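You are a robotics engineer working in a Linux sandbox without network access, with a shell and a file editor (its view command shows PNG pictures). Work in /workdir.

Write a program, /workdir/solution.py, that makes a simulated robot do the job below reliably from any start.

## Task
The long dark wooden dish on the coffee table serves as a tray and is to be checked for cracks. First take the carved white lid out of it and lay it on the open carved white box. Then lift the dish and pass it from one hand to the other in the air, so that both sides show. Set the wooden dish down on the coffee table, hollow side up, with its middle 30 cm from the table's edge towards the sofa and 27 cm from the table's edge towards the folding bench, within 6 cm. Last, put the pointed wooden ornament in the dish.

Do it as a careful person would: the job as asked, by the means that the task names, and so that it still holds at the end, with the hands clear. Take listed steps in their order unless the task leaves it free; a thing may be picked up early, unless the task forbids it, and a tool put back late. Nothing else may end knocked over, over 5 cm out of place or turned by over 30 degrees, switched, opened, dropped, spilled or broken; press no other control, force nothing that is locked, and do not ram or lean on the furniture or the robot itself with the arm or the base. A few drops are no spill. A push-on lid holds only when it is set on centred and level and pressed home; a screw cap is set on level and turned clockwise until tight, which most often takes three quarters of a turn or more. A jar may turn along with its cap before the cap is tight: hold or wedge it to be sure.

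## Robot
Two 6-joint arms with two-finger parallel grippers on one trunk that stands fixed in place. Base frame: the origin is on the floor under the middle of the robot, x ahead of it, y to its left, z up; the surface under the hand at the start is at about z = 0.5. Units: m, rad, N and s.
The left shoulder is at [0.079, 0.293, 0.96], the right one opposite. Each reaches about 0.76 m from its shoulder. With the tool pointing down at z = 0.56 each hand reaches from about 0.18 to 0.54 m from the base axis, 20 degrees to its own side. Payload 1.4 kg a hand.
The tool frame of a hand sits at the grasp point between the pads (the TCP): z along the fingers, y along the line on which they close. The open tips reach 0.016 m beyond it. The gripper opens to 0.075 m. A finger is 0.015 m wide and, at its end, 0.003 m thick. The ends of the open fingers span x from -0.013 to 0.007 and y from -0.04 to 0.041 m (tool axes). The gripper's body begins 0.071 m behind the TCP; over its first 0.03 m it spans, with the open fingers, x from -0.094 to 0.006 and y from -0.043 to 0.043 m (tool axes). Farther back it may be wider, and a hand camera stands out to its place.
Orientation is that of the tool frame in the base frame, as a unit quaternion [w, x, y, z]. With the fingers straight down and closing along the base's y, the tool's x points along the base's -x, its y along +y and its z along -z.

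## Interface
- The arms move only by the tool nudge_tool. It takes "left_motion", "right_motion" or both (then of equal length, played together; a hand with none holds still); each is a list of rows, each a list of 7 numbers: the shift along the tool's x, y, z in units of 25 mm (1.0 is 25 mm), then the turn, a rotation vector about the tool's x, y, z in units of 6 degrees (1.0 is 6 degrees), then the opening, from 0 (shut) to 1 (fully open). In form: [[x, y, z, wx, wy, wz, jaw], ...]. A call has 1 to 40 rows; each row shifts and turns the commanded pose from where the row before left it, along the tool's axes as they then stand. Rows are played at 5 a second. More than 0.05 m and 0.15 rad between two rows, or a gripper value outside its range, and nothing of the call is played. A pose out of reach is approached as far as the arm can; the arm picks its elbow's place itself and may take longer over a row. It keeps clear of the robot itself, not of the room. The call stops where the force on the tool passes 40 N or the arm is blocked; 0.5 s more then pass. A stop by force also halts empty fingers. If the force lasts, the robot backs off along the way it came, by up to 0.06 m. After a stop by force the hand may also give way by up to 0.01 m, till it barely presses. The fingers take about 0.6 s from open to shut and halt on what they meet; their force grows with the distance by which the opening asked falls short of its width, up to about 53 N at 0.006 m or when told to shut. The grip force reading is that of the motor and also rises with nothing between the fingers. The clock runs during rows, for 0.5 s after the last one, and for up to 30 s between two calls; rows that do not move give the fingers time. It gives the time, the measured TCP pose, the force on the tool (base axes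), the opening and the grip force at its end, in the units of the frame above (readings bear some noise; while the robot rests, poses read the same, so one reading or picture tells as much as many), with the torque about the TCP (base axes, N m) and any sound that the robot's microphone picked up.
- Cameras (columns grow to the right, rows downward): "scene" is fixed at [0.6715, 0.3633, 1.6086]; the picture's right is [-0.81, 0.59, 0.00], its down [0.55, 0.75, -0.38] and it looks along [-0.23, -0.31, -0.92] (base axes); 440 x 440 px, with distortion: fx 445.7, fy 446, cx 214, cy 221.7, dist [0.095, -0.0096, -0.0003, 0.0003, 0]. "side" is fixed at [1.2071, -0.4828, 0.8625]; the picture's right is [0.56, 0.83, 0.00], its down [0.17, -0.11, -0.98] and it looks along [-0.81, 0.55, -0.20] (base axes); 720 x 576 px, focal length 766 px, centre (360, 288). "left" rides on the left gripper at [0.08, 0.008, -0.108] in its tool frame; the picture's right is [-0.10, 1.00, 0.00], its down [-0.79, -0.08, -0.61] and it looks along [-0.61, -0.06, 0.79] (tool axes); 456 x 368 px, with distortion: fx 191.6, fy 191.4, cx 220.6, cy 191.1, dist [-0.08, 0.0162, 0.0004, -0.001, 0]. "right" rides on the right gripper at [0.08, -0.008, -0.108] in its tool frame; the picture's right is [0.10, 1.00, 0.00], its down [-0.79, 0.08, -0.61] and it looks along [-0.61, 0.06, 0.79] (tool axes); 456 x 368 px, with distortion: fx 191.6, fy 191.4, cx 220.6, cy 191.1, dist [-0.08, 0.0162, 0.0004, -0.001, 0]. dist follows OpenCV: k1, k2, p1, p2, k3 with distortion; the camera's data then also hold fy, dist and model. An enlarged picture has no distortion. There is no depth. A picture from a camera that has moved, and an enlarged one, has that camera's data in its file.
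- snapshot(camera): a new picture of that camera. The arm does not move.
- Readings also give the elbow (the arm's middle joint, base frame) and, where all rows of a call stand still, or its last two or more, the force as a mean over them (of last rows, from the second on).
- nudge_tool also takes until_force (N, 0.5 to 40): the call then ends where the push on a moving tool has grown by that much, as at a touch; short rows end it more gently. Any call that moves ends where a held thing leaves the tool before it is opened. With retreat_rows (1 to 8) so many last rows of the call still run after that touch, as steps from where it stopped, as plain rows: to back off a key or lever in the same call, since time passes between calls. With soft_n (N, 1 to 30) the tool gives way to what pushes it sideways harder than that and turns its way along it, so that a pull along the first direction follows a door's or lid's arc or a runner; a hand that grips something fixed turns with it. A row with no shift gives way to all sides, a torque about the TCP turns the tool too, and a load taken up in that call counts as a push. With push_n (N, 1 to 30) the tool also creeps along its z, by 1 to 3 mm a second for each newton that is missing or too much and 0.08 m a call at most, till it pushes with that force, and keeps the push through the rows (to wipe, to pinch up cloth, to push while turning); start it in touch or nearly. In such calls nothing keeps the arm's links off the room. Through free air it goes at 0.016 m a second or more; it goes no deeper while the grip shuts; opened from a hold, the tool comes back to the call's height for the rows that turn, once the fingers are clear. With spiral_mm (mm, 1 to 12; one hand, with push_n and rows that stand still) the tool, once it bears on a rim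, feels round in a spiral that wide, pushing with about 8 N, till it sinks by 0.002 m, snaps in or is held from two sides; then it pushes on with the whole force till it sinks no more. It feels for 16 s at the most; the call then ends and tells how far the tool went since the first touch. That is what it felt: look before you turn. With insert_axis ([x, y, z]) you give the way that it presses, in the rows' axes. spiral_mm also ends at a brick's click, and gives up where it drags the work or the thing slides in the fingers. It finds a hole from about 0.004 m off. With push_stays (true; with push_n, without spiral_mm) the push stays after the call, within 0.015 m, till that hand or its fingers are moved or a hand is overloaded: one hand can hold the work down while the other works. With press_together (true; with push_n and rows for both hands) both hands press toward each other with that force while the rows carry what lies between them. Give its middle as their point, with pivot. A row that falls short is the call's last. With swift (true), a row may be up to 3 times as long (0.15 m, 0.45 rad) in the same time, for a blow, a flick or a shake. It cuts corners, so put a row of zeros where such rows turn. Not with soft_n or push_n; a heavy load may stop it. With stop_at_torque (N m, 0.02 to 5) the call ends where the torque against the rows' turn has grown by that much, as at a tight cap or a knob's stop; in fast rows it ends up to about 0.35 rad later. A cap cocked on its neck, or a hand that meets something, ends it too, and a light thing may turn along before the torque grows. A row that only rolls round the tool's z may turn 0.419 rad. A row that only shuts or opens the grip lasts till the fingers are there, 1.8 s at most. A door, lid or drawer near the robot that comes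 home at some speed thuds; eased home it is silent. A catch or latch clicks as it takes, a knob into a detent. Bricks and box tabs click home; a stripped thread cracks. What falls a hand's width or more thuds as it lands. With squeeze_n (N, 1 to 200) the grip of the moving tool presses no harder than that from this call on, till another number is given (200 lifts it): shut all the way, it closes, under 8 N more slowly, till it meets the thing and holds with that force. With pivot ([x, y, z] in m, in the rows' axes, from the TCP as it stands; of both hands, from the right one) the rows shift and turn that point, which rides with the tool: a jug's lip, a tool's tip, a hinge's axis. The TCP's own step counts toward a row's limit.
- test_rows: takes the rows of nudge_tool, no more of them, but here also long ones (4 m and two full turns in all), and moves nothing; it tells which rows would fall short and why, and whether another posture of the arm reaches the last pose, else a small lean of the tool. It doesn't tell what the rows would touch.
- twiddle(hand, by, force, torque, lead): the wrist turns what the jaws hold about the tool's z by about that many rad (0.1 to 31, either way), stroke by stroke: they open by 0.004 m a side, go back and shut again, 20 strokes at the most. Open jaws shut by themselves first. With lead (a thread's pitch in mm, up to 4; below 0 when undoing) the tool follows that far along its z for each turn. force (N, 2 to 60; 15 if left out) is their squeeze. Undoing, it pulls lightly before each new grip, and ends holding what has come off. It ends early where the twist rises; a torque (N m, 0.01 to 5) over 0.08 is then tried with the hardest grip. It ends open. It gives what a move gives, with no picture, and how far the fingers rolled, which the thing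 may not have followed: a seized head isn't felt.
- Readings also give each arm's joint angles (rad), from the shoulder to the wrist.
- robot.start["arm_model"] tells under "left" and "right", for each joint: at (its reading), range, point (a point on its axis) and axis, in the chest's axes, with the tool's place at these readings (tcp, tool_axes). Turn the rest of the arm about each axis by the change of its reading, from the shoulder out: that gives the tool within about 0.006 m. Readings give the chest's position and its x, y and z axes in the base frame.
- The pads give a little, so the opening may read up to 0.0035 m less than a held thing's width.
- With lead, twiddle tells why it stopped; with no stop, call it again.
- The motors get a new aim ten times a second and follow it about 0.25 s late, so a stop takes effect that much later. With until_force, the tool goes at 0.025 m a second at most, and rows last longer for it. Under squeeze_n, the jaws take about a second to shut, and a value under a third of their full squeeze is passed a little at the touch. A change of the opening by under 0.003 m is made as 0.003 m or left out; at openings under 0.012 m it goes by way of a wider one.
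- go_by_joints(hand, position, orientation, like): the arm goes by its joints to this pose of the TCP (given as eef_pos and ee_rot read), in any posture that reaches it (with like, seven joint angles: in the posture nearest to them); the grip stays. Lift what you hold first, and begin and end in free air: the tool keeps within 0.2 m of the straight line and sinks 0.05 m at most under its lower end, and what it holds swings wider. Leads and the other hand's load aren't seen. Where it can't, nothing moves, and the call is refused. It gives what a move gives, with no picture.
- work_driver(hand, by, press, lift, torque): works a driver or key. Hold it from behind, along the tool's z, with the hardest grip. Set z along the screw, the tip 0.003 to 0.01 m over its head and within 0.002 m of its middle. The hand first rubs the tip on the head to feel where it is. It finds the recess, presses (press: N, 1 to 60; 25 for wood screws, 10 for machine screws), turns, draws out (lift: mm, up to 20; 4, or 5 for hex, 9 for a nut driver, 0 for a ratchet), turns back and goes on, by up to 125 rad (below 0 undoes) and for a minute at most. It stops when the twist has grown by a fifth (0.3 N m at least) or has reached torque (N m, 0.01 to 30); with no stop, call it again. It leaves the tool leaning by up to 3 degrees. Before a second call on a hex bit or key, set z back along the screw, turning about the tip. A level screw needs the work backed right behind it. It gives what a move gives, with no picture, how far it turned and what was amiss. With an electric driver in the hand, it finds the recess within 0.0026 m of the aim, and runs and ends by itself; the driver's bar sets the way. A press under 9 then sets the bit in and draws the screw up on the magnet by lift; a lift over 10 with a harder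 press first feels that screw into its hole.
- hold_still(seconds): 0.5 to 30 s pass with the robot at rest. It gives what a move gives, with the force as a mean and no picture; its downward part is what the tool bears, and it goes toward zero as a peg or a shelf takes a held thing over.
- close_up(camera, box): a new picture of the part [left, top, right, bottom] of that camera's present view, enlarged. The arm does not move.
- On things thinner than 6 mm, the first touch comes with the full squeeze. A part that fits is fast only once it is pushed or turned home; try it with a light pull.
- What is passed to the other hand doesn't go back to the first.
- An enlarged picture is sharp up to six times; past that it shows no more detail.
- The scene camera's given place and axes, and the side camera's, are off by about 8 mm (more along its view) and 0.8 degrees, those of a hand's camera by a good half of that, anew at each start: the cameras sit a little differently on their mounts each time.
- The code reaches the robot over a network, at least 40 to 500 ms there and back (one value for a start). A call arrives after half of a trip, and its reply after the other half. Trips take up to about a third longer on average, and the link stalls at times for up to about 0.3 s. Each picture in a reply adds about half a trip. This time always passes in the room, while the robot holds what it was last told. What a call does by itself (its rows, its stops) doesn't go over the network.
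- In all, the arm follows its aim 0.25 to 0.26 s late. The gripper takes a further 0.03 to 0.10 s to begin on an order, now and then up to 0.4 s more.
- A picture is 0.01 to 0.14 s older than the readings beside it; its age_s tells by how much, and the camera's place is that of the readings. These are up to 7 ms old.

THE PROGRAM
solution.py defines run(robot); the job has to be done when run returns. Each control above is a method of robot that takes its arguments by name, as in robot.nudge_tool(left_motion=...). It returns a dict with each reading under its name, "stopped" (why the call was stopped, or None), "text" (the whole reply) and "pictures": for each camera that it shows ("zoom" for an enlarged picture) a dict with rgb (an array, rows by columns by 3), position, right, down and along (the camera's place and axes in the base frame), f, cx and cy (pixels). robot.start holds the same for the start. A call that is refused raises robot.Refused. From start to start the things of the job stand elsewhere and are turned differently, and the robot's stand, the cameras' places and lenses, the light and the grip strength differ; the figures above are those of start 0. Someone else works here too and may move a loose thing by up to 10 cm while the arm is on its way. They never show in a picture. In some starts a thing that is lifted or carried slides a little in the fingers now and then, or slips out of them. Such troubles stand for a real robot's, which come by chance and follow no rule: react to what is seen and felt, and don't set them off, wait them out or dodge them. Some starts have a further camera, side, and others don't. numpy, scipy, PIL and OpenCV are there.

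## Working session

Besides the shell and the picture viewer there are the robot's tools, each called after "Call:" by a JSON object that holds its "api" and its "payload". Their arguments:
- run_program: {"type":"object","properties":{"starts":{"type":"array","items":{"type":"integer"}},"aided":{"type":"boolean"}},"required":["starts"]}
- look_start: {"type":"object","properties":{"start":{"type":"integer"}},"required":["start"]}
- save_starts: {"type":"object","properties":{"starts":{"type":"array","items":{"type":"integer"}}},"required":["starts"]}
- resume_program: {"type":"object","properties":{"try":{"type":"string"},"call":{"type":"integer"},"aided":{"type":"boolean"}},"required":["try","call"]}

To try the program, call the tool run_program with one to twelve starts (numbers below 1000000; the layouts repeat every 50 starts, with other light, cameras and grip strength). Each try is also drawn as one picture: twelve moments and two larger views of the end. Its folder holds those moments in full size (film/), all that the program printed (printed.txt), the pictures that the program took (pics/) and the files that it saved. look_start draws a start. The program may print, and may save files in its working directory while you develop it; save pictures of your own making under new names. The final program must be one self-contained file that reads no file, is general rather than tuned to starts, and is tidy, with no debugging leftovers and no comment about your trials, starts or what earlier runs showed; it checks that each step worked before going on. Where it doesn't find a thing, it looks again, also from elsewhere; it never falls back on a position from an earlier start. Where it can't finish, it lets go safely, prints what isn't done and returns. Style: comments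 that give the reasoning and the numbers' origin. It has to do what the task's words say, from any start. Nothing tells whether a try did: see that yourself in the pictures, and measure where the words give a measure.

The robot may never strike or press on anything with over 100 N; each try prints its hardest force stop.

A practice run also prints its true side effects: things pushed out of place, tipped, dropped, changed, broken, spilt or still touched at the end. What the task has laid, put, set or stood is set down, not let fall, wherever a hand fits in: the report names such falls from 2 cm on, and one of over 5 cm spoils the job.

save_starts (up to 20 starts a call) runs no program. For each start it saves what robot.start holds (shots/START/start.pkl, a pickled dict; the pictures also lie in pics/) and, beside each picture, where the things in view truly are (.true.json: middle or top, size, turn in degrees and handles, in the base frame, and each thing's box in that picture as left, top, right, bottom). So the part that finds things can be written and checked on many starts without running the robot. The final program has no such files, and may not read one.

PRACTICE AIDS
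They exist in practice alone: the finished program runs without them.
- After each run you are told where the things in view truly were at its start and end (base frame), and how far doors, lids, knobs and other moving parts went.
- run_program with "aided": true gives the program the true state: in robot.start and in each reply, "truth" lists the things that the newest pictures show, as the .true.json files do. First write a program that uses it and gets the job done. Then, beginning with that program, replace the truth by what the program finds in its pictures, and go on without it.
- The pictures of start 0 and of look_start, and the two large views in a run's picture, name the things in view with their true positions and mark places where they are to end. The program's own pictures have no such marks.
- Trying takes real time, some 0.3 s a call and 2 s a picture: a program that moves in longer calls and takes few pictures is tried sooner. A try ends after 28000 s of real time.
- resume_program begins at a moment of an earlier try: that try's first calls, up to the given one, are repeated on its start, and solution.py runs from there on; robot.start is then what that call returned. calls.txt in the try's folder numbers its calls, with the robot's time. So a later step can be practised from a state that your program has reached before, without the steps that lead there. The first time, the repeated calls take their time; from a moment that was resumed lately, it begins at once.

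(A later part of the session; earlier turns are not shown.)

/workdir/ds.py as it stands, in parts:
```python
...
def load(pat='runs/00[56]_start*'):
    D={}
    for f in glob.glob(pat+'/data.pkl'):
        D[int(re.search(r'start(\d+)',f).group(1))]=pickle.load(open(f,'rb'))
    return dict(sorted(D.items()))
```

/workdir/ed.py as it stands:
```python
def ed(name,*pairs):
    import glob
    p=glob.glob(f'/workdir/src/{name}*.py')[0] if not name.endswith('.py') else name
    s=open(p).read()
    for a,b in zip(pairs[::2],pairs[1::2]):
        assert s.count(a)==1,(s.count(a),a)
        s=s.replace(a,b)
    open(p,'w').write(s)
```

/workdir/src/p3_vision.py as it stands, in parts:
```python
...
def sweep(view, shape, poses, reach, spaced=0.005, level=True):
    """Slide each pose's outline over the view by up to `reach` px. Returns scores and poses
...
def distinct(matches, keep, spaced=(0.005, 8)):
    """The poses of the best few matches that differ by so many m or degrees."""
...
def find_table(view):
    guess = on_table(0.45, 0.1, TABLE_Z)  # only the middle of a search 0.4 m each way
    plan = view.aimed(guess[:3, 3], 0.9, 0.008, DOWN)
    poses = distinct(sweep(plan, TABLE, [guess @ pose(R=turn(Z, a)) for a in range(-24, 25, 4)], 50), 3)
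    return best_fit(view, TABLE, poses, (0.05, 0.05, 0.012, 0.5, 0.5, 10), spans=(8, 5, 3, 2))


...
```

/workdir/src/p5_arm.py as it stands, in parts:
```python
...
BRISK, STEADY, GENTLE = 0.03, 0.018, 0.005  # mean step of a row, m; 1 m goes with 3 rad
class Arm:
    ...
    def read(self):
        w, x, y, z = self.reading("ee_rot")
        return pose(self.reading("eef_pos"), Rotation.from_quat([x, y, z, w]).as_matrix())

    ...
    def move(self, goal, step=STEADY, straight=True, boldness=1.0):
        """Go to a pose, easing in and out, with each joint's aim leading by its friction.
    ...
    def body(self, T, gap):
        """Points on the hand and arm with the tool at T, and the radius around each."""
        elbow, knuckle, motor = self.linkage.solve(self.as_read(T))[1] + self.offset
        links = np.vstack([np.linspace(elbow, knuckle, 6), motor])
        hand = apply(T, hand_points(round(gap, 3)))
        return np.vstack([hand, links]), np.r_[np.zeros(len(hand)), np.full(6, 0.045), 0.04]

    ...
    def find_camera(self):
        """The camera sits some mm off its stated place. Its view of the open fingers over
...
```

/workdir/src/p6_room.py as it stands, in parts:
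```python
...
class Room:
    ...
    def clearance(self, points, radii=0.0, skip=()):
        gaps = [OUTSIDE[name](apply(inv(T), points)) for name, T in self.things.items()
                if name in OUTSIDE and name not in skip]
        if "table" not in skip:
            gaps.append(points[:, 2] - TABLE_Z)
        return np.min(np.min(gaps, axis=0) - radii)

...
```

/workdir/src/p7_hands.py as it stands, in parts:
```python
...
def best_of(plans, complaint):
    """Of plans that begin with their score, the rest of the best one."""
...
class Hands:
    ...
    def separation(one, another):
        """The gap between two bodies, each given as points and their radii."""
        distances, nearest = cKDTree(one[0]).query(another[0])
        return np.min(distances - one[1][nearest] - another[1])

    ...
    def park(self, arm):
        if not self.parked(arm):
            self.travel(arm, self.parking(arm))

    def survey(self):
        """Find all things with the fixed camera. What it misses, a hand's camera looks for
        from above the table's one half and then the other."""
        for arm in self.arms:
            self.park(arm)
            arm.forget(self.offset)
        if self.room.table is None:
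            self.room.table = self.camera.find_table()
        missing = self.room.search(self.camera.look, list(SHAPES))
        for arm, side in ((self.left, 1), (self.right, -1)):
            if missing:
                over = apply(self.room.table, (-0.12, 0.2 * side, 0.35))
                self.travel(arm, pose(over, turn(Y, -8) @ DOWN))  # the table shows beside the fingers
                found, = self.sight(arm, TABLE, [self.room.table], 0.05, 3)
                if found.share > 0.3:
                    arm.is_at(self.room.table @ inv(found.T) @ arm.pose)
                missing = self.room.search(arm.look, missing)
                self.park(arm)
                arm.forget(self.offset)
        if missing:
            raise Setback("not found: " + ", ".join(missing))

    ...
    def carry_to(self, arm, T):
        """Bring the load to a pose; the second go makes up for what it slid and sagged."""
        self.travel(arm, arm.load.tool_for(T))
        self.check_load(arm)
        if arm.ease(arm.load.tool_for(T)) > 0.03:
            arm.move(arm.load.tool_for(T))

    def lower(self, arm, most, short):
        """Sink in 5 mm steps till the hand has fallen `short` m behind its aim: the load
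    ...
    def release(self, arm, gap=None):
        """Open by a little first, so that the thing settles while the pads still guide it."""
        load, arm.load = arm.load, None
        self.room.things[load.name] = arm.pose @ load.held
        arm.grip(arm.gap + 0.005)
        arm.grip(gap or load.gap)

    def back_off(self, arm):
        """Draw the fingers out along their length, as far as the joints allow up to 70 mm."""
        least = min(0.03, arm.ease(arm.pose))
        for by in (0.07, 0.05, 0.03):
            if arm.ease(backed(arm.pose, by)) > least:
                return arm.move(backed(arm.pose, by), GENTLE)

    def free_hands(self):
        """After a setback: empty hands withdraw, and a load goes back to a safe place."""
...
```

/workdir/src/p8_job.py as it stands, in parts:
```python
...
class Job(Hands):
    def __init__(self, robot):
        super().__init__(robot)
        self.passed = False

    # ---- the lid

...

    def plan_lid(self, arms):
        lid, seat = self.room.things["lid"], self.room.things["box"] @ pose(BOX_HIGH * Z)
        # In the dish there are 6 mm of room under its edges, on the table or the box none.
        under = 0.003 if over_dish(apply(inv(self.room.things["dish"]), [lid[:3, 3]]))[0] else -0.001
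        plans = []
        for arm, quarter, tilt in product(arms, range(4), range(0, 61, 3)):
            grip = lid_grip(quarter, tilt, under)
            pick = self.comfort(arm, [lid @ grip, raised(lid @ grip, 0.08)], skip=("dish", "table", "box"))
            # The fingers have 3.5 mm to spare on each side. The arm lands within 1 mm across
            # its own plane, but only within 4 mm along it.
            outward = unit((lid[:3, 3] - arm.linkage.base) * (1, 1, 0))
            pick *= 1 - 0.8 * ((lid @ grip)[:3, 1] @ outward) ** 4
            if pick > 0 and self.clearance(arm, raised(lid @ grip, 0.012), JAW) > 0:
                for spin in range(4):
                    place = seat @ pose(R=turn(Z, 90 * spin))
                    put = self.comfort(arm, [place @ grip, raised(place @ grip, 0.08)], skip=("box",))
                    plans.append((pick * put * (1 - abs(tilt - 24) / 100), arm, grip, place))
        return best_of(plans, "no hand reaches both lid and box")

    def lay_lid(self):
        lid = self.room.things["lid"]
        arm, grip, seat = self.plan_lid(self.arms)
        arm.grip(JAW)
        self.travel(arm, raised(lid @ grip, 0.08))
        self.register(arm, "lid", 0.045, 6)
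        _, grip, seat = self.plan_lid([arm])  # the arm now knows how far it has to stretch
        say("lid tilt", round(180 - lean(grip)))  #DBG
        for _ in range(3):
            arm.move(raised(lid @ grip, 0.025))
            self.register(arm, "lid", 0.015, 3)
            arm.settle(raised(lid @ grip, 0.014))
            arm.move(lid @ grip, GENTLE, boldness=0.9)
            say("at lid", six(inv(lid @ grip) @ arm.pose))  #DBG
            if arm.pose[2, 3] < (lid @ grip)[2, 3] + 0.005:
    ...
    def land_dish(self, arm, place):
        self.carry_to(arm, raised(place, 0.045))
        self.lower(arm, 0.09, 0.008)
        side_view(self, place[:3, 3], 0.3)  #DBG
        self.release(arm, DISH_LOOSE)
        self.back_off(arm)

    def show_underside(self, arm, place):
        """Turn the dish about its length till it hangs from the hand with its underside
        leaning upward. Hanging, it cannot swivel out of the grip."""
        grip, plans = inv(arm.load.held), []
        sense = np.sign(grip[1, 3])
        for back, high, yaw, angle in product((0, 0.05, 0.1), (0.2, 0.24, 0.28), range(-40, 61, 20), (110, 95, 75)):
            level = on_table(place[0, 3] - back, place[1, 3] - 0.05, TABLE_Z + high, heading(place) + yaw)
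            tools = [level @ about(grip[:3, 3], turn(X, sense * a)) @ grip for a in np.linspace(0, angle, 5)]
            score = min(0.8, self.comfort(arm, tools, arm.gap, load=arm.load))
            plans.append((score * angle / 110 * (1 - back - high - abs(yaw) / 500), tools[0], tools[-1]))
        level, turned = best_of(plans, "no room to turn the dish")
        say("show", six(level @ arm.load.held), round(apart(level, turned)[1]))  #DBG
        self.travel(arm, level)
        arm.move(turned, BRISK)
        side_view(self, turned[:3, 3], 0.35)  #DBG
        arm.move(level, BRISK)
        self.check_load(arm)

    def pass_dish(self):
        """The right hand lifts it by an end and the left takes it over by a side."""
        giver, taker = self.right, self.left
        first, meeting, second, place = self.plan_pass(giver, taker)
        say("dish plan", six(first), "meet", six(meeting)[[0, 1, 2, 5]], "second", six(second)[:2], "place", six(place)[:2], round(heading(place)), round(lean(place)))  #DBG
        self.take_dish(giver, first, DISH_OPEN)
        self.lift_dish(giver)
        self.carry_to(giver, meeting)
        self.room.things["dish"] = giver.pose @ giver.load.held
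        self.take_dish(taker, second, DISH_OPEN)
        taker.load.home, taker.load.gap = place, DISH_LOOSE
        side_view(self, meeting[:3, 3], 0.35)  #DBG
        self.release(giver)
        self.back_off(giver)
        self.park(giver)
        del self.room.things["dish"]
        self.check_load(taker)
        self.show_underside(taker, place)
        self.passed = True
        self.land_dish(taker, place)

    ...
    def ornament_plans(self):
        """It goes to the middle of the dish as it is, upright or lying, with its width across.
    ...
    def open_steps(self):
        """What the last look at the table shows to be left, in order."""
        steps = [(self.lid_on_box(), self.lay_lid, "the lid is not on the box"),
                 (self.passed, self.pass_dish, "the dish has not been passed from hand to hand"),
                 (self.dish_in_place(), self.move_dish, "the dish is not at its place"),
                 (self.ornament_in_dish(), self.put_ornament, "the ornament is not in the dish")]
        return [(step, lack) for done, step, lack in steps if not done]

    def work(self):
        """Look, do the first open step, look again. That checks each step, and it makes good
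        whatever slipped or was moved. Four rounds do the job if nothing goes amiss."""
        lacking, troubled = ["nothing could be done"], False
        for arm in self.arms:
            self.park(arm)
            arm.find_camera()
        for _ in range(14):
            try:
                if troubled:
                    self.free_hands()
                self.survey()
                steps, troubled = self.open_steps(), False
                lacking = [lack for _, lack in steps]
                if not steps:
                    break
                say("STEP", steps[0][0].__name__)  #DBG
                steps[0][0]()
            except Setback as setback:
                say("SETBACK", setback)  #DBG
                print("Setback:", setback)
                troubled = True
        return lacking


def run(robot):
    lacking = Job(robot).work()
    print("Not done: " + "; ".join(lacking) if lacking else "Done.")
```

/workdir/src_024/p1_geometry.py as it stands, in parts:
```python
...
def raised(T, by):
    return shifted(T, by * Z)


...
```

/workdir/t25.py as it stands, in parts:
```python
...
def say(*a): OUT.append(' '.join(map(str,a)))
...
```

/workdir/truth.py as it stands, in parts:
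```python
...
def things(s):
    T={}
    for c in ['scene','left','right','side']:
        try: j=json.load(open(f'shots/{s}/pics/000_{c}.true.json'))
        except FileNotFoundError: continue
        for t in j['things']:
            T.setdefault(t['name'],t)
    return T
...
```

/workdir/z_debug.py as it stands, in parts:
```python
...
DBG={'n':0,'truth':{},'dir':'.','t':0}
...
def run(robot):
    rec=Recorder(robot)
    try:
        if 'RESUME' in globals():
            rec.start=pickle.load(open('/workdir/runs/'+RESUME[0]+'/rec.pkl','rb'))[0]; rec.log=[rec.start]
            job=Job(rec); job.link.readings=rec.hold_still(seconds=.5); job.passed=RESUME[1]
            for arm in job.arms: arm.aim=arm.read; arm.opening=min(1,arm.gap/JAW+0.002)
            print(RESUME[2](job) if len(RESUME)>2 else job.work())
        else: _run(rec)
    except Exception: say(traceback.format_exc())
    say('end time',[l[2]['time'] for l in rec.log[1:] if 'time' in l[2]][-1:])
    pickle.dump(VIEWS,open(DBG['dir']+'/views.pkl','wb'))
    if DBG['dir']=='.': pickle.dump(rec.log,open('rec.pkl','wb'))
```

```bash
cd /workdir; cp -r src src_027; sed -n 1,30p src/p1_geometry.py; python - <<'E'
from ed import ed
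ed('p2','0.7 * rgb[..., 2], 0) + 10)','0.5 * rgb[..., 2], 0) + 10)',
   '"""The dish lacks the brown of table and carpet; a white gleam on it hardly counts."""',
   '"""The dish lacks the brown of table, carpet and sofa; a white gleam on it counts half."""')
ed('p3','''    poses = distinct(sweep(coarse, shape, poses, int(reach / pixel), level=level), keep)
''','''    spaced = max(0.005, min(reach / 3, shape.radius / 15))  # a long outline matches all along its length
    poses = distinct(sweep(coarse, shape, poses, int(reach / pixel), spaced, level), keep, (spaced, 8))
''')
ed('p7','''        for straight, (up, down) in product((True, False) if arm.load else (False,), heights):
            a, b = raised(arm.pose, up), raised(goal, down)
            way = arm.way(a, b, np.linspace(0, 1, 17), straight)
            if min(arm.ease(T) for T in way[0 if up else 1:]) > min(0.05, arm.ease(arm.pose)):
                room = min(self.clearance(arm, T, arm.gap, load=arm.load) for T in way)
                room = min(room, *(self.separation(beside, arm.body(T, arm.gap)) for T in way[::2]))
''','''        # Under a load the joints' aims run 0.1 rad ahead of them, and so meet the limits sooner.
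        ample = min(0.22, arm.ease(arm.pose), arm.ease(goal)) - 0.02 if arm.load else -1
        for straight, (up, down) in product((True, False) if arm.load else (False,), heights):
            a, b = raised(arm.pose, up), raised(goal, down)
            way = arm.way(a, b, np.linspace(0, 1, 17), straight)
            ease = min(arm.ease(T) for T in way[0 if up else 1:])
            if ease > min(0.05, arm.ease(arm.pose)):
                room = min(self.clearance(arm, T, arm.gap, load=arm.load) for T in way)
                room = min(room, *(self.separation(beside, arm.body(T, arm.gap)) for T in way[::2]))
                room = room if ease > ample else min(room, 0.01 + ease / 10)
''','''            if arm.load:
                self.carry_to(arm, raised(arm.load.home, 0.045))
''','''            if arm.load:
                self.room.things.pop(arm.load.name, None)  # offered to the other hand, it counts among them
                self.carry_to(arm, raised(arm.load.home, 0.045))
''','''                self.back_off(arm)
                self.park(arm)
''','''                self.back_off(arm)
                self.park(arm)

    def let_go(self):
        """The last resort: what is still held is lowered straight down till it rests."""
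        for arm in self.arms:
            with suppress(Setback):
                if arm.load:
                    self.lower(arm, 0.4, 0.008)
                    self.release(arm)
                    self.back_off(arm)
''')
E
grep -n "best_of" src/*.py; cat sim.py t10.py
```

```text
from functools import lru_cache
from itertools import product

import cv2
import numpy as np
from scipy.ndimage import gaussian_filter1d, map_coordinates
from scipy.spatial import cKDTree
from scipy.spatial.transform import Rotation

# --------------------------------------------------------------------------------------
# Geometry. Poses are 4 x 4 matrices; lengths in m, angles in degrees unless said.
# --------------------------------------------------------------------------------------

X, Y, Z = np.eye(3)
DOWN = np.diag([-1.0, 1.0, -1.0])  # fingers straight down, closing along the base's y


def unit(v):
    v = np.asarray(v, float)
    return v / np.maximum(np.linalg.norm(v, axis=-1, keepdims=True), 1e-12)


def from_rotvec(v):
    return cv2.Rodrigues(np.asarray(v, float))[0]


def to_rotvec(R):
    return Rotation.from_matrix(R).as_rotvec()


src/p7_hands.py:26:def best_of(plans, complaint):
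src/p7_hands.py:84:        straight, up, down, a, b = best_of(routes, f"the {arm.name} arm has no free way")
src/p8_job.py:85:        return best_of(plans, "no hand reaches both lid and box")
src/p8_job.py:168:        first, = best_of(self.dish_picks(giver, end_grips(), DISH_OPEN), "no end of the dish is within reach")
src/p8_job.py:187:        return first, *best_of(plans, "no way to pass the dish and set it down")
src/p8_job.py:226:        level, turned = best_of(plans, "no room to turn the dish")
src/p8_job.py:261:        grip, place = best_of(landings, "the left hand cannot reach the dish")
src/p8_job.py:287:        arm, grip, gaps, place = best_of(self.ornament_plans(), "no hand reaches both ornament and dish")
# planning without the robot: Job on a stub with true poses
from dev import *
import truth
for f in sorted(glob.glob('src/p[5-9]*.py')): exec(open(f).read())
def say(*a): print(*a)
def show(*a): pass
class Stub:
    def __init__(s,st): s.start=truth.start(st)
def job_at(st):
    j=Job(Stub(st)); T=truth.things(st); top=T['coffee table']['top']; j.room.table=on_table(top[0]+.021,top[1]-.2,.5)
    j.room.things={'dish':on_table(top[0]+.075,top[1]-.505,.5,60),'lid':on_table(top[0]+.075,top[1]-.505,.533),'box':on_table(top[0]-.025,top[1]-.279,.529,11),'candle':on_table(top[0]-.056,top[1]-.41,.5)}
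    if 'wooden ornament' in T: j.room.things['ornament']=true_pose(T['wooden ornament'])
    return j
import sim
from sim import *
from multiprocessing import Pool
sim.side_view=lambda *a:None
def one(st):
    j=job_at(st); t0=time.time(); out=[]
    if 'ornament' not in j.room.things: return f'{st} -'
    sim.say=lambda *a: out.append(' '.join(map(str,a)))
    try:
        a,g,seat=j.plan_lid(j.arms); out.append(f'lid {180-lean(g):.0f}')
        first,meeting,second,place=j.plan_pass(j.right,j.left)
        out.append(f'meet {six(meeting)[:3].round()} {heading(meeting):.0f} x {second[0,3]*1000:.0f} yaw {heading(place)%180:.0f} roll {lean(place):.0f}')
        d=j.room.things.pop('dish'); j.left.load=Load('dish',inv(second)); j.travel=lambda *a:None; j.left.move=lambda *a:None; j.check_load=lambda *a:None
        j.show_underside(j.left,place); out[-1]=out[-1].split()[-1]
        j.room.things['dish']=levelled(place,.5); a,g,gap,p=best_of(j.ornament_plans(),'orn'); out.append(f'{a.name[0]} {gap[1]} t{180-lean(g):.0f}')
    except Setback as e: out.append('FAIL '+str(e))
    return f"{st} {j.dish_goal()[:2].round(2)} {(j.room.things['ornament'][:2,3]-j.dish_goal()[:2]).round(2)} "+re.sub(r' +',' ','|'.join(out).replace('plan score','').replace('. ',' ').replace('.]',']'))+f' {time.time()-t0:.0f}s'
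with Pool(4) as p:
    for l in p.map(one,[int(a) for a in sys.argv[1:]]): print(l)
```

```bash
cd /workdir; python - <<'E'
from ed import ed
ed('p1','from functools import lru_cache','from contextlib import suppress\nfrom functools import lru_cache')
ed('p8','''        self.passed = False

''','''        self.passed = self.shown = False
        self.failures, self.chance = 0, np.random.default_rng(0)

    def choose(self, plans, complaint):
        """The best plan; after two setbacks running, any good one, to try it another way."""
        least = 0.4 if self.failures >= 2 else 1.0
        return best_of([(score * self.chance.uniform(least, 1), *plan) for score, *plan in plans], complaint)

''',
'def plan_lid(self, arms):','def plan_lid(self, arms, quarters):',
'product(arms, range(4), range(0, 61, 3))','product(arms, quarters, range(0, 61, 3))',
'abs(tilt - 24) / 100), arm, grip, place))\n        return best_of(','abs(tilt - 24) / 100), arm, quarter, grip, place))\n        return self.choose(',
'arm, grip, seat = self.plan_lid(self.arms)','arm, quarter, grip, _ = self.plan_lid(self.arms, range(4))',
'_, grip, seat = self.plan_lid([arm])  # the arm','_, _, grip, seat = self.plan_lid([arm], [quarter])  # the arm',
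'first, = best_of(','first, = self.choose(',
'return first, *best_of(','return first, *self.choose(',
'grip, place = best_of(landings','grip, place = self.choose(landings',
'place = best_of(self.ornament_plans()','place = self.choose(self.ornament_plans()',
'''        arm.move(turned, BRISK)
''','''        arm.move(turned, BRISK)
        self.shown = True
''',
'''        self.release(giver)
        self.back_off(giver)
''','''        self.release(giver)
        self.passed = True
        self.back_off(giver)
''',
'''        self.passed = True
        self.land_dish(taker, place)''','''        self.land_dish(taker, place)''')
s=open('src/p8_job.py').read()
s=s[:s.index('    def work(self):')]+'''    def work(self):
        """Look, do the first open step, look again. That checks each step, and it makes good
        whatever slipped or was moved. Three steps do the job if nothing goes amiss."""
        lacking = ["nothing could be done"]
        for rounds_left in reversed(range(16)):
            try:
                if self.failures:
                    self.free_hands()
                self.survey()
                steps = self.open_steps()
                lacking = [lack for _, lack in steps]
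                if not steps or not rounds_left:
                    break
                say("STEP", steps[0][0].__name__)  #DBG
                steps[0][0]()
                self.failures = 0
            except Setback as setback:
                say("SETBACK", setback)  #DBG
                print("Setback:", setback)
                self.failures += 1
        self.let_go()
        return lacking + ["the dish has not been turned to show its underside"] * (not self.shown)


def run(robot):
    lacking = Job(robot).work()
    print("Not done: " + "; ".join(lacking) if lacking else "Done.")
'''
open('src/p8_job.py','w').write(s)
ed('p7','''        if self.room.table is None:
            self.room.table = self.camera.find_table()
''','''        if self.room.table is None:
            for arm in self.arms:
                arm.find_camera()
            self.room.table = self.camera.find_table()
''')
E
sed -i 's/a,g,seat=j.plan_lid(j.arms)/a,_,g,seat=j.plan_lid(j.arms,range(4))/' t10.py; python build.py dev; python t25.py 'runs/027_start3*' | head; grep -n "passed" z_debug.py; sed -i 's/job.passed=RESUME\[1\]/job.passed=job.shown=RESUME[1]/' z_debug.py; python build.py dev
```

```text
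027_start3 [586. 157. 499.] -92 lean 1 0.85 | [586. 157. 499.] -92 lean 1 0.85
027_start30 [625. 191. 499.] 106 lean 1 0.79 | [482. 305. 528.] 127 lean 1 0.9
027_start33 [680. 111. 500.] 72 lean 1 0.77 | [493. 305. 528.] 140 lean 4 0.88
027_start34 [522. 171. 500.] 12 lean 1 0.71 | [522. 171. 500.] 12 lean 1 0.72
41:            job=Job(rec); job.link.readings=rec.hold_still(seconds=.5); job.passed=RESUME[1]
```

Call:
{"api": "run_program", "payload": {"starts": [3,19,34,60,63,65,66,67,68,71]}}

```text
start 3: the program ran to its end; ended at 198 s after 129 calls; force stops 0; side effects: none; picture: runs/028_start3/film.png
truly, at the start (base frame, m): carved lid middle [0.495, -0.225, 0.535], turned -90.0 degrees; carved box middle [0.395, 0.001, 0.541], turned -79.0 degrees; wooden dish middle [0.495, -0.225, 0.546], turned -120.0 degrees; coffee table top [0.42, 0.28, 0.5], turned -90.0 degrees; wooden ornament middle [0.577, 0.166, 0.571], turned -93.0 degrees; glass lid middle [0.364, -0.13, 0.628], turned -90.0 degrees; glass coaster middle [0.397, 0.001, 0.526], turned -80.0 degrees; glass coaster middle [0.397, 0.002, 0.521], turned -81.0 degrees; jar candle middle [0.364, -0.13, 0.562], turned 148.0 degrees; glass coaster middle [0.397, 0.001, 0.516], turned -80.0 degrees; glass coaster middle [0.397, 0.002, 0.511], turned -82.0 degrees; coaster stand middle [0.397, 0.002, 0.523], turned -81.0 degrees
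truly, at the end (base frame, m): carved lid middle [0.394, 0.001, 0.556], turned -79.0 degrees; carved box middle [0.395, 0.001, 0.541], turned -79.0 degrees; wooden dish middle [0.429, 0.273, 0.546], turned -134.0 degrees; coffee table top [0.42, 0.28, 0.5], turned -90.0 degrees; wooden ornament middle [0.431, 0.273, 0.6], turned -50.0 degrees
Done.

start 19: the program ran to its end; ended at 431 s after 263 calls; force stops 0; side effects: none; picture: runs/028_start19/film.png
truly, at the start (base frame, m): carved lid middle [0.495, -0.175, 0.535], turned -90.0 degrees; carved box middle [0.395, 0.051, 0.541], turned -79.0 degrees; wooden dish middle [0.495, -0.175, 0.546], turned -120.0 degrees; coffee table top [0.42, 0.33, 0.5], turned -90.0 degrees; wooden ornament middle [0.385, 0.165, 0.571], turned 47.0 degrees; glass lid middle [0.364, -0.08, 0.628], turned -90.0 degrees; jar candle middle [0.364, -0.08, 0.562], turned 148.0 degrees; glass coaster middle [0.397, 0.051, 0.526], turned -80.0 degrees; glass coaster middle [0.397, 0.052, 0.521], turned -81.0 degrees; glass coaster middle [0.397, 0.051, 0.516], turned -80.0 degrees; glass coaster middle [0.397, 0.052, 0.511], turned -82.0 degrees; coaster stand middle [0.397, 0.052, 0.523], turned -81.0 degrees
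truly, at the end (base frame, m): carved lid middle [0.395, 0.055, 0.558], turned -79.0 degrees; carved box middle [0.396, 0.051, 0.541], turned -79.0 degrees; wooden dish middle [0.433, 0.316, 0.546], turned -150.0 degrees; coffee table top [0.42, 0.33, 0.5], turned -90.0 degrees; wooden ornament middle [0.433, 0.315, 0.6], turned -61.0 degrees
Setback: the right arm was stopped: stopped in row 6 (right hand): the held thing left the tool; the commanded pose is now the measured one
Setback: something holds the right hand back
Setback: a finger keeps landing on the lid
Setback: something holds the right hand back
Done.

start 34: the program ran to its end; ended at 307 s after 177 calls; force stops 0; side effects: none; picture: runs/028_start34/film.png
truly, at the start (base frame, m): carved lid middle [0.545, -0.225, 0.535], turned -90.0 degrees; carved box middle [0.445, 0.001, 0.541], turned -79.0 degrees; wooden dish middle [0.545, -0.225, 0.546], turned -120.0 degrees; coffee table top [0.47, 0.28, 0.5], turned -90.0 degrees; wooden ornament middle [0.524, 0.176, 0.571], turned 12.0 degrees; glass lid middle [0.414, -0.13, 0.628], turned -90.0 degrees; jar candle middle [0.414, -0.13, 0.562], turned 148.0 degrees; glass coaster middle [0.447, 0.001, 0.526], turned -80.0 degrees; glass coaster middle [0.447, 0.002, 0.521], turned -81.0 degrees; glass coaster middle [0.447, 0.001, 0.516], turned -80.0 degrees; glass coaster middle [0.447, 0.002, 0.511], turned -82.0 degrees; coaster stand middle [0.447, 0.002, 0.523], turned -81.0 degrees
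truly, at the end (base frame, m): carved lid middle [0.446, 0.001, 0.556], turned -79.0 degrees; carved box middle [0.445, 0.001, 0.541], turned -79.0 degrees; wooden dish middle [0.481, 0.285, 0.546], turned -161.0 degrees; coffee table top [0.47, 0.28, 0.5], turned -90.0 degrees; wooden ornament middle [0.482, 0.283, 0.6], turned -70.0 degrees
Setback: the dish is not seen where it was
Setback: the right arm was stopped: out of reach
Done.

start 60: the program ran to its end; ended at 286 s after 141 calls; force stops 0; side effects: none; picture: runs/028_start60/film.png
truly, at the start (base frame, m): carved lid middle [0.495, -0.225, 0.535], turned -90.0 degrees; carved box middle [0.395, 0.001, 0.541], turned -79.0 degrees; wooden dish middle [0.495, -0.225, 0.546], turned -120.0 degrees; coffee table top [0.42, 0.28, 0.5], turned -90.0 degrees; wooden ornament middle [0.544, 0.147, 0.571], turned -179.0 degrees; glass lid middle [0.364, -0.13, 0.628], turned -90.0 degrees; jar candle middle [0.364, -0.13, 0.562], turned 148.0 degrees; glass coaster middle [0.397, 0.001, 0.526], turned -80.0 degrees; glass coaster middle [0.397, 0.002, 0.521], turned -81.0 degrees; glass coaster middle [0.397, 0.001, 0.516], turned -80.0 degrees; glass coaster middle [0.397, 0.002, 0.511], turned -82.0 degrees; coaster stand middle [0.397, 0.002, 0.523], turned -81.0 degrees
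truly, at the end (base frame, m): carved lid middle [0.393, 0.0, 0.557], turned -79.0 degrees; carved box middle [0.395, 0.001, 0.541], turned -79.0 degrees; wooden dish middle [0.431, 0.274, 0.546], turned -160.0 degrees; coffee table top [0.42, 0.28, 0.5], turned -90.0 degrees; wooden ornament middle [0.435, 0.277, 0.6], turned 111.0 degrees
Setback: the dish is not seen where it was
Done.

start 63: the program ran to its end; ended at 233 s after 137 calls; force stops 0; side effects: none; picture: runs/028_start63/film.png
truly, at the start (base frame, m): carved lid middle [0.495, -0.175, 0.535], turned -90.0 degrees; carved box middle [0.395, 0.051, 0.541], turned -79.0 degrees; wooden dish middle [0.495, -0.175, 0.546], turned -120.0 degrees; coffee table top [0.42, 0.33, 0.5], turned -90.0 degrees; wooden ornament middle [0.506, 0.231, 0.571], turned -80.0 degrees; glass lid middle [0.364, -0.08, 0.628], turned -90.0 degrees; jar candle middle [0.364, -0.08, 0.562], turned 148.0 degrees; glass coaster middle [0.397, 0.051, 0.526], turned -80.0 degrees; glass coaster middle [0.397, 0.052, 0.521], turned -81.0 degrees; glass coaster middle [0.397, 0.051, 0.516], turned -80.0 degrees; glass coaster middle [0.397, 0.052, 0.511], turned -82.0 degrees; coaster stand middle [0.397, 0.052, 0.523], turned -81.0 degrees
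truly, at the end (base frame, m): carved lid middle [0.393, 0.048, 0.556], turned -78.0 degrees; carved box middle [0.393, 0.048, 0.541], turned -77.0 degrees; wooden dish middle [0.437, 0.339, 0.546], turned -144.0 degrees; coffee table top [0.42, 0.33, 0.5], turned -90.0 degrees; wooden ornament middle [0.437, 0.338, 0.6], turned -54.0 degrees
Done.

start 65: the program ran to its end; ended at 230 s after 147 calls; force stops 0; side effects: none; picture: runs/028_start65/film.png
truly, at the start (base frame, m): carved lid middle [0.495, -0.175, 0.535], turned -90.0 degrees; carved box middle [0.395, 0.051, 0.541], turned -79.0 degrees; wooden dish middle [0.495, -0.175, 0.546], turned -120.0 degrees; coffee table top [0.42, 0.33, 0.5], turned -90.0 degrees; wooden ornament middle [0.49, 0.214, 0.571], turned 43.0 degrees; glass lid middle [0.364, -0.08, 0.628], turned -90.0 degrees; jar candle middle [0.364, -0.08, 0.562], turned 148.0 degrees; glass coaster middle [0.397, 0.051, 0.526], turned -80.0 degrees; glass coaster middle [0.397, 0.052, 0.521], turned -81.0 degrees; glass coaster middle [0.397, 0.051, 0.516], turned -80.0 degrees; glass coaster middle [0.397, 0.052, 0.511], turned -82.0 degrees; coaster stand middle [0.397, 0.052, 0.523], turned -81.0 degrees
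truly, at the end (base frame, m): carved lid middle [0.395, 0.051, 0.556], turned -79.0 degrees; carved box middle [0.395, 0.051, 0.541], turned -79.0 degrees; wooden dish middle [0.442, 0.321, 0.546], turned -141.0 degrees; coffee table top [0.42, 0.33, 0.5], turned -90.0 degrees; wooden ornament middle [0.446, 0.321, 0.6], turned -50.0 degrees
Setback: the right arm was stopped: stopped in row 9 (right hand): the held thing left the tool; the commanded pose is now the measured one
Done.

start 66: the program ran to its end; ended at 222 s after 125 calls; force stops 0; side effects: none; picture: runs/028_start66/film.png
truly, at the start (base frame, m): carved lid middle [0.495, -0.175, 0.535], turned -90.0 degrees; carved box middle [0.395, 0.051, 0.541], turned -79.0 degrees; wooden dish middle [0.495, -0.175, 0.546], turned -120.0 degrees; coffee table top [0.42, 0.33, 0.5], turned -90.0 degrees; wooden ornament middle [0.535, 0.152, 0.571], turned 90.0 degrees; glass lid middle [0.364, -0.08, 0.628], turned -90.0 degrees; jar candle middle [0.364, -0.08, 0.562], turned 148.0 degrees; glass coaster middle [0.397, 0.051, 0.526], turned -80.0 degrees; glass coaster middle [0.397, 0.052, 0.521], turned -81.0 degrees; glass coaster middle [0.397, 0.051, 0.516], turned -80.0 degrees; glass coaster middle [0.397, 0.052, 0.511], turned -82.0 degrees; coaster stand middle [0.397, 0.052, 0.523], turned -81.0 degrees
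truly, at the end (base frame, m): carved lid middle [0.396, 0.05, 0.556], turned -79.0 degrees; carved box middle [0.395, 0.051, 0.541], turned -79.0 degrees; wooden dish middle [0.433, 0.326, 0.546], turned -141.0 degrees; coffee table top [0.42, 0.33, 0.5], turned -90.0 degrees; wooden ornament middle [0.433, 0.327, 0.6], turned 130.0 degrees
Done.

start 67: the program ran to its end; ended at 197 s after 127 calls; force stops 0; side effects: none; picture: runs/028_start67/film.png
truly, at the start (base frame, m): carved lid middle [0.495, -0.175, 0.535], turned -90.0 degrees; carved box middle [0.395, 0.051, 0.541], turned -79.0 degrees; wooden dish middle [0.495, -0.175, 0.546], turned -120.0 degrees; coffee table top [0.42, 0.33, 0.5], turned -90.0 degrees; wooden ornament middle [0.523, 0.183, 0.571], turned -55.0 degrees; glass lid middle [0.364, -0.08, 0.628], turned -90.0 degrees; jar candle middle [0.364, -0.08, 0.562], turned 148.0 degrees; glass coaster middle [0.397, 0.051, 0.526], turned -80.0 degrees; glass coaster middle [0.397, 0.052, 0.521], turned -81.0 degrees; glass coaster middle [0.397, 0.051, 0.516], turned -80.0 degrees; glass coaster middle [0.397, 0.052, 0.511], turned -82.0 degrees; coaster stand middle [0.397, 0.052, 0.523], turned -81.0 degrees
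truly, at the end (base frame, m): carved lid middle [0.392, 0.049, 0.558], turned -79.0 degrees; carved box middle [0.395, 0.05, 0.541], turned -78.0 degrees; wooden dish middle [0.424, 0.318, 0.546], turned -142.0 degrees; coffee table top [0.42, 0.33, 0.5], turned -90.0 degrees; wooden ornament middle [0.426, 0.318, 0.6], turned -51.0 degrees
Done.

start 68: the program ran to its end; ended at 231 s after 127 calls; force stops 0; side effects: none; picture: runs/028_start68/film.png
truly, at the start (base frame, m): carved lid middle [0.495, -0.225, 0.535], turned -90.0 degrees; carved box middle [0.395, 0.001, 0.541], turned -79.0 degrees; wooden dish middle [0.495, -0.225, 0.546], turned -120.0 degrees; coffee table top [0.42, 0.28, 0.5], turned -90.0 degrees; wooden ornament middle [0.626, 0.119, 0.571], turned 11.0 degrees; glass lid middle [0.364, -0.13, 0.628], turned -90.0 degrees; glass coaster middle [0.397, 0.001, 0.526], turned -80.0 degrees; glass coaster middle [0.397, 0.002, 0.521], turned -81.0 degrees; jar candle middle [0.364, -0.13, 0.562], turned 148.0 degrees; glass coaster middle [0.397, 0.001, 0.516], turned -80.0 degrees; glass coaster middle [0.397, 0.002, 0.511], turned -82.0 degrees; coaster stand middle [0.397, 0.002, 0.523], turned -81.0 degrees
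truly, at the end (base frame, m): carved lid middle [0.392, 0.001, 0.558], turned -79.0 degrees; carved box middle [0.395, 0.001, 0.541], turned -79.0 degrees; wooden dish middle [0.441, 0.271, 0.546], turned -134.0 degrees; coffee table top [0.42, 0.28, 0.5], turned -90.0 degrees; wooden ornament middle [0.443, 0.27, 0.6], turned -45.0 degrees
Done.

start 71: the program ran to its end; ended at 215 s after 130 calls; force stops 0; side effects: none; picture: runs/028_start71/film.png
truly, at the start (base frame, m): carved lid middle [0.495, -0.175, 0.535], turned -90.0 degrees; carved box middle [0.395, 0.051, 0.541], turned -79.0 degrees; wooden dish middle [0.495, -0.175, 0.546], turned -120.0 degrees; coffee table top [0.42, 0.33, 0.5], turned -90.0 degrees; wooden ornament middle [0.6, 0.202, 0.571], turned -60.0 degrees; glass lid middle [0.364, -0.08, 0.628], turned -90.0 degrees; jar candle middle [0.364, -0.08, 0.562], turned 148.0 degrees; glass coaster middle [0.397, 0.051, 0.526], turned -80.0 degrees; glass coaster middle [0.397, 0.052, 0.521], turned -81.0 degrees; glass coaster middle [0.397, 0.051, 0.516], turned -80.0 degrees; glass coaster middle [0.397, 0.052, 0.511], turned -82.0 degrees; coaster stand middle [0.397, 0.052, 0.523], turned -81.0 degrees
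truly, at the end (base frame, m): carved lid middle [0.393, 0.049, 0.557], turned -79.0 degrees; carved box middle [0.395, 0.049, 0.541], turned -78.0 degrees; wooden dish middle [0.447, 0.323, 0.546], turned -125.0 degrees; coffee table top [0.42, 0.33, 0.5], turned -90.0 degrees; wooden ornament middle [0.45, 0.325, 0.6], turned -35.0 degrees
Done.
```

```bash
cd /workdir; sed -n '/STEP lay/,/STEP pass/p' runs/028_start19/dbg.txt | grep -v "   lower\|plan score\|^\[[0-9]*\]   [cdbo]" | cut -c1-170; echo; for s in 34 60; do sed -n '/STEP pass/,/STEP put/p' runs/028_start$s/dbg.txt | grep -v "   lower\|plan score\|^\[[0-9]*\]   [cdbl]\|^\[[0-9]*\]   orn"| cut -c1-170|head -34; echo; done
```

```text
[10] STEP lay_lid
[11] right travel False 0 0.04
[14] right sees lid [ 2.8 -0.1 -0.2] [-2.6  0.1 -1. ] 0.88 200
[14]    offset [2.8 4.4 0.8] skew [ 2.4  0.1 -1.4]
[14] lid tilt 24
[16] right sees lid [ 0.4 -0.2 -0.1] [ 0.7 -1.9 -0.4] 0.90 200
[16]    offset [2.2 6.6 1.2] skew [ 2.7  0.3 -1.6]
[17]    settle [-0.4  0.9  0.4]
[18] at lid [-2.9  0.7 -0.6 -0.1 -0.5  0.2]
[19] gap 0.0671 56.7
[21] right holds [ 3.   0.3  0.7 -0.3  0.6 -0.4] 0.90 176 0.0671
[21] right travel True 0.13 0.08
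[22] STOPPED stopped in row 6 (right hand): the held thing left the tool; the commanded pose is now the measured one
[22] SETBACK the right arm was stopped: stopped in row 6 (right hand): the held thing left the tool; the commanded pose is now the measured one
[24] right travel False 0 0
[28]   lid [ 494.4 -170.1  531.1    0.5   -0.3   10.6] 0.84
[28]   lid again [ 494.8 -169.7  533.3    4.2   -3.1   10.4] 0.89
[30] room candle [370. -70. 500.] 8 | dish [ 498. -169.  500.] 60 | box [401.  60. 529.] 10 | ornament [392. 176. 498.] 46 | lid [ 495. -170.  533.] 10 | 
[30] STEP lay_lid
[31] right travel False 0 0
[33] right sees lid [ 7.8 -3.9 -0.6] [-3.   0.6 -0.9] 0.87 200
[33]    offset [ 9.2 11.8  0.8] skew [ 6.2  5.2 -3.3]
[33] lid tilt 24
[35] right sees lid [ 1.2 -0.3  0.5] [ 4.5  2.9 -0.8] 0.90 200
[35]    offset [4.9 9.7 1.7] skew [ 7.4  5.7 -3.3]
[36]    settle [ 5.4 -0.9  0.2]
[37]    settle [-0.5  0.2  0.7]
[38] at lid [-3.9 -0.4 -6.1 -0.   0.2  0.1]
[40] right sees lid [ 3.  -2.3  0.4] [0.2 3.1 0.8] 0.90 198
[40]    offset [5.8 8.2 1.6] skew [ 9.9  8.5 -3.8]
[41]    settle [-0.7  1.7  0.9]
[42]    settle [ 2.2 -1.8  1.4]
[43]    settle [ 0.7 -0.   0.7]
[44] at lid [-11.5  -0.1  -6.2  -0.   -1.    0. ]
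[46] right sees lid [ 0.4 -0.3  0.3] [1.4 0.5 0.9] 0.90 200
[46]    offset [4.4 8.  0.8] skew [10.3  8.8 -3.7]
[47]    settle [-13.3  -0.   -0.7]
[47] SETBACK something holds the right hand back
[48] right travel False 0.04 0
[53]   lid [ 494.  -170.6  530.1    0.4   -0.2   10.9] 0.73
[53]   lid again [ 494.8 -169.8  533.2    7.2   -5.8   10.7] 0.87
[55] room candle [370. -70. 500.] 9 | dish [ 498. -169.  500.] 60 | box [401.  60. 529.] 10 | ornament [392. 176. 498.] 46 | lid [ 495. -170.  533.] 10 | 
[55] STEP lay_lid
[56] right travel False 0 0
[58] right sees lid [10.3 -6.1 -0.5] [-2.4  1.  -0.6] 0.84 200
[58]    offset [12.3 15.7 -0.7] skew [ 7.9  7.8 -4.4]
[58] lid tilt 30
[60] right sees lid [ 2.  -0.4  0.3] [ 6.   5.5 -1.7] 0.91 200
[60]    offset [ 6.5 11.7  1.2] skew [ 9.8  8.5 -5.1]
[61]    settle [-4.2 -0.3  0.6]
[62]    settle [ 1.3 -0.1  0.4]
[63] at lid [-15.2  -1.   -3.8   0.3  -2.1  -0.1]
[65] right sees lid [0.4 0.1 4.4] [11.3  4.  -0.2] 0.90 200
[65]    offset [-5.2  9.8  1.4] skew [12.4  8.  -1.6]
[66]    settle [-3.9 -0.7  1.4]
[67]    settle [-2.4 -0.5  0.7]
[68]    settle [ 2.8  0.1 -0.2]
[69]    settle [-1.   0.5  0.2]
[70] at lid [-14.5  -0.8  -4.6   0.2  -1.7   0.2]
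[72] right sees lid [-0.6 -0.2  3. ] [ 6.9 -0.5 -0.6] 0.89 194
[72]    offset [-12.2  11.5   2.1] skew [13.5  7.8  1.2]
[73]    settle [-4.7 -0.5 -0.9]
[74]    settle [1.7 0.  0.6]
[75] at lid [-15.6  -0.3  -4.7   0.   -1.7   0.1]
[75] SETBACK a finger keeps landing on the lid
[76] right travel False 0.08 0
[81]   lid [ 508.7 -173.8  532.1   -0.1    0.    21.6] 0.25
[81]   lid again [ 521.  -168.5  533.7    7.8   -3.8   22.6] 0.84
[83] room candle [370. -70. 500.] 6 | dish [ 522. -167.  500.] 71 | box [401.  60. 529.] 10 | ornament [392. 176. 498.] 46 | lid [ 521. -169.  534.] 22 lean 4 | 
[83] STEP lay_lid
[84] right travel False 0 0
[86] right sees lid [11.  -7.2 -1. ] [-3.3  1.  -1.9] 0.80 200
[86]    offset [14.9 16.9 -0.6] skew [ 6.6 10.9 -3.2]
[86] lid tilt 30
[88] right sees lid [ 3.2 -1.2  0.1] [ 7.7  6.9 -3.4] 0.90 200
[88]    offset [ 8.1 12.2  3.5] skew [ 8.9 13.3 -4.2]
[89]    settle [-0.4 -1.5 -0. ]
[90]    settle [ 0.  -0.4  0.6]
[91] at lid [-15.8  -3.1  -5.5   0.5  -1.7  -0.4]
[93] right sees lid [-2.8  1.8  2.1] [12.2  6.1 -0.8] 0.86 194
[93]    offset [-5.3  6.   2.8] skew [ 8.2 10.3 -1.7]
[94]    settle [ 0.2 -1.5 -0.2]
[95]    settle [ 3.7  0.8 -0. ]
[96]    settle [2.5 0.8 0. ]
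[97]    settle [-0.4  0.1  0.4]
[98] at lid [-11.3  -1.7  -5.7   0.4  -0.9   0.1]
[100] right sees lid [-3.4  2.  -0.9] [2.6 0.7 1.3] 0.90 191
[100]    offset [-8.6  3.6  0.3] skew [ 5.6  7.2 -1.6]
[101]    settle [-0.2  0.9 -0.9]
[102] at lid [-1.3 -0.1 -3.6 -0.   0.5 -0.3]
[103] gap 0.0675 57.0
[105] right holds [ 3.2 -0.3  2.7 -2.8 -3.6  1.9] 0.85 179 0.0675
[105] right travel True 0.13 0.08
[109] right sees box [-1.2  0.3 -0.8] [-18.   -7.8  -9.5] 0.56 208
[109]    offset [ 8.6  8.9 10.1] skew [ 4.2  6.7 -1.8]
[111] right holds [ 0.1 -0.1 -0.1 -0.1  0.  -0.1] 0.86 178 0.0675
[113]    settle [-12.9   3.8  -3.5]
[113] SETBACK something holds the right hand back
[114] right travel True 0.13 0.13
[118] right holds [-0.  0.  0. -0.  0. -0.] 0.86 178 0.0675
[132] right travel False 0.04 0
[137]   lid [ 513.4 -170.1  543.3   -0.     0.3   22.9] 0.79
[137]   lid again [ 511.9 -170.9  534.     0.5    7.1   22.6] 0.86
[139] room candle [370. -70. 500.] 9 | dish [ 535. -165.  500.] 79 | box [401.  60. 529.] 11 | ornament [392. 176. 498.] 46 | lid [ 512. -171.  534.] 23 lean 6 | 
[139] STEP lay_lid
[140] right travel False 0 0
[142] right sees lid [-1.3  4.4 -0.1] [6.4 9.8 0.2] 0.90 200
[142]    offset [-5.  -3.1 -1.1] skew [ 0.4 -4.5 -0.3]
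[142] lid tilt 27
[144] right sees lid [ 0.1  0.4 -0.1] [-5.3 -3.3 -4.1] 0.89 200
[144]    offset [-0.   0.3  3. ] skew [ 0.5 -4.9 -0.5]
[145]    settle [-0.6 -1.2  0.3]
[146]    settle [-0.  -0.6  0.5]
[147] at lid [-9.9 -1.3 -3.8 -0.2 -0.9  0.3]
[149] right sees lid [ 0.  -0.2  0. ] [-0.7 -1.8  2.7] 0.91 197
[149]    offset [0.7 2.1 0.4] skew [ 0.5 -4.7 -0.4]
[150]    settle [-8.3 -0.4 -0.1]
[151]    settle [-0.7  0.7  0.6]
[152] at lid [-9.8 -2.  -1.6  0.3 -1.1 -0. ]
[153] gap 0.0671 56.6
[155] right holds [12.4  0.3  3.2 -0.6  0.9  0.3] 0.88 184 0.0671
[155] right travel True 0.13 0.08
[159] right sees box [ 2.4 -4.5 -0.5] [2.  5.9 0. ] 0.76 208
[159]    offset [ 8.4  1.4 -0.1] skew [ 1.7  0.2 -1.6]
[161] right holds [-0.  -0.1  0.  -0.2  0.1  0. ] 0.80 183 0.0671
[163]    settle [-1.5  1.1  1.7]
[163] at seat [ 2.2  1.2  4.1  0.3 -0.2  0. ]
[166] right travel False 0.08 0
[171]   lid [400.4  63.7 554.2   0.4   0.2  10.6] 0.81
[171]   lid again [400.7  63.6 555.8   2.4  -0.   10.3] 0.82
[172] room candle [371. -70. 500.] 11 | dish [ 535. -165.  500.] 79 | box [401.  60. 529.] 11 | ornament [392. 176. 498.] 46 | lid [401.  64. 556.] 10 | 
[172] STEP pass_dish

[39] STEP pass_dish
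[39] dish plan [-189.1    4.4   66.8   89.3   76.    44.6] meet [580. -60. 730.  60.] second [-3.4 44. ] place [489.  271.7] 10 8
[40] right travel False 0 0
[42] right sees dish [-1.5  0.4  0.6] [  2.5 -18.6  -4.3] 0.50 123
[42]    offset [-6.2 -2.2 -1.7] skew [-1.3 -0.4  1. ]
[44] right sees dish [ 0.7 -0.   0.1] [-0.7  0.9 -1. ] 0.41 122
[44]    offset [-5.8 -1.7  1.8] skew [-0.7 -0.6  0.5]
[47] gap 0.0071 60.0
[49] right holds [ 3.4 -2.9 -5.8 -0.9 -3.9  7. ] 0.64 122 0.0071
[49] right travel True 0.04 0
[52] right holds [-6.6  0.9  0.5 -4.   2.2  2.5] 0.85 122 0.0071
[54] left travel False 0 0
[56] left sees dish [ 1.5 14.   3.1] [-10.4  20.8 -24.3] 0.52 74
[56]    offset [-23.  -28.5  -6. ] skew [14.3  1.3 -0.6]
[58] left sees dish [-0.7  1.2  0. ] [ -3.2  -6.5 -16. ] 0.20 104
[58] SETBACK the dish is not seen where it was
[60] left travel False 0 0
[61] right travel True 0 0.08
[64] right holds [ 4.4  4.1  3.3 -2.   0.2  0.6] 0.87 122 0.0071
[79] SETBACK the right arm was stopped: out of reach
[80] right travel False 0.04 0
[86] room candle [ 409. -136.  500.] 5 | box [441.  -4. 529.] 10 | ornament [523. 171. 500.] 12 | lid [442.  -4. 556.] 100 | dish [ 527. -228.  500.] 56 | 
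[86] STEP pass_dish
[86] dish plan [-189.1    4.4   66.8   89.3   76.    44.6] meet [580. -60. 730.  70.] second [-4.3 45. ] place [489.  286.8] 20 8
[87] right travel False 0 0
[89] right sees dish [-1.5  0.4  0.4] [  1.6 -20.   -3.5] 0.51 122
[89]    offset [-4.8 -1.3 -2.5] skew [-1.3 -0.2  0.9]
[91] right sees dish [ 0.6 -0.4  0.3] [ 0.8  0.7 -0.9] 0.42 121
[91]    offset [-6.  -0.4  1.4] skew [-0.6 -0.4  0.8]
[94] gap 0.0073 59.5
[96] right holds [ 1.8 -0.6 -4.7 -0.6 -3.9  6.9] 0.66 122 0.0073
[96] right travel True 0.04 0
[99] right holds [-6.6 -0.4 -3.8 -4.3  2.4  1.7] 0.82 122 0.0073
[101] left travel False 0 0.04

[41] STEP pass_dish
[41] dish plan [-189.1    4.4   66.8   89.3   76.    44.6] meet [ 580. -120.  730.   60.] second [-4.3 45. ] place [431.3 282.9] 20 8
[42] right travel False 0 0
[44] right sees dish [ 3.7  2.6 -2.2] [ 9.3 30.9  8.6] 0.59 121
[44]    offset [-17.4 -17.6  -1. ] skew [ 0.7  0.4 -5. ]
[46] right sees dish [-0.1  1.   0.9] [ -5.3 -14.2  -1.8] 0.50 125
[46] SETBACK the dish is not seen where it was
[47] right travel False 0 0
[52] room candle [ 358. -124.  500.] -1 | box [387.   7. 529.] 11 | ornament [536. 153. 499.] 179 | lid [385.   6. 556.] 11 | dish [ 486. -220.  500.] -120 | 
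[52] STEP pass_dish
[52] dish plan [189.1  -4.4  66.8  81.2 -95.4 -69.2] meet [ 580. -120.  730. -120.] second [  4.3 -45. ] place [431.3 282.9] -160 8
[53] right travel False 0 0
[55] right sees dish [ 4.3  5.  -1.4] [-3.7 16.  12.8] 0.60 124
[55]    offset [-14.5   0.8 -10.3] skew [-0.4 -1.3 -6.6]
[57] right sees dish [0.5 0.2 0.2] [-0.3  0.8 -5.1] 0.48 122
[57]    offset [-15.    1.3  -3.7] skew [-0.1 -1.6 -7. ]
[60] gap 0.0092 51.0
[62] right holds [-6.8  0.1 -3.7 -3.  -0.3 -0.5] 0.68 122 0.0092
[62] right travel True 0 0
[64] right holds [-2.   4.6 -0.8 -5.5  3.4  0.9] 0.79 122 0.0088
[66] left travel False 0 0
[68] left sees dish [-1.7  0.4 -0.1] [-3.6 -3.5 14.1] 0.70 88
[68]    offset [ -6.6   8.6 -13.8] skew [-0.1 -0.6  1.6]
[70] left sees dish [0.4 0.2 0.1] [ 5.7  6.8 -0.3] 0.55 92
[70]    offset [-12.4   2.3 -13.9] skew [ 0.2 -0.4  1.3]
[73] gap 0.0088 50.7
[76] right travel False 0.08 0
[79] left holds [-3.9 -5.5 -1.7  7.  -0.4  0.1] 0.85 122 0.0085
[79] show [ 431.3  232.9  700.     0.     0.  -160. ] 110
[79] left travel True 0 0.08
[84] left holds [-5.8 -6.7 10.7 -0.   1.1  1.2] 0.92 120 0.0077
[84] left travel True 0 0
[86] left holds [1.4 0.1 3.5 0.4 1.6 1.3] 0.90 120 0.007
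[101] left travel False 0 0
```

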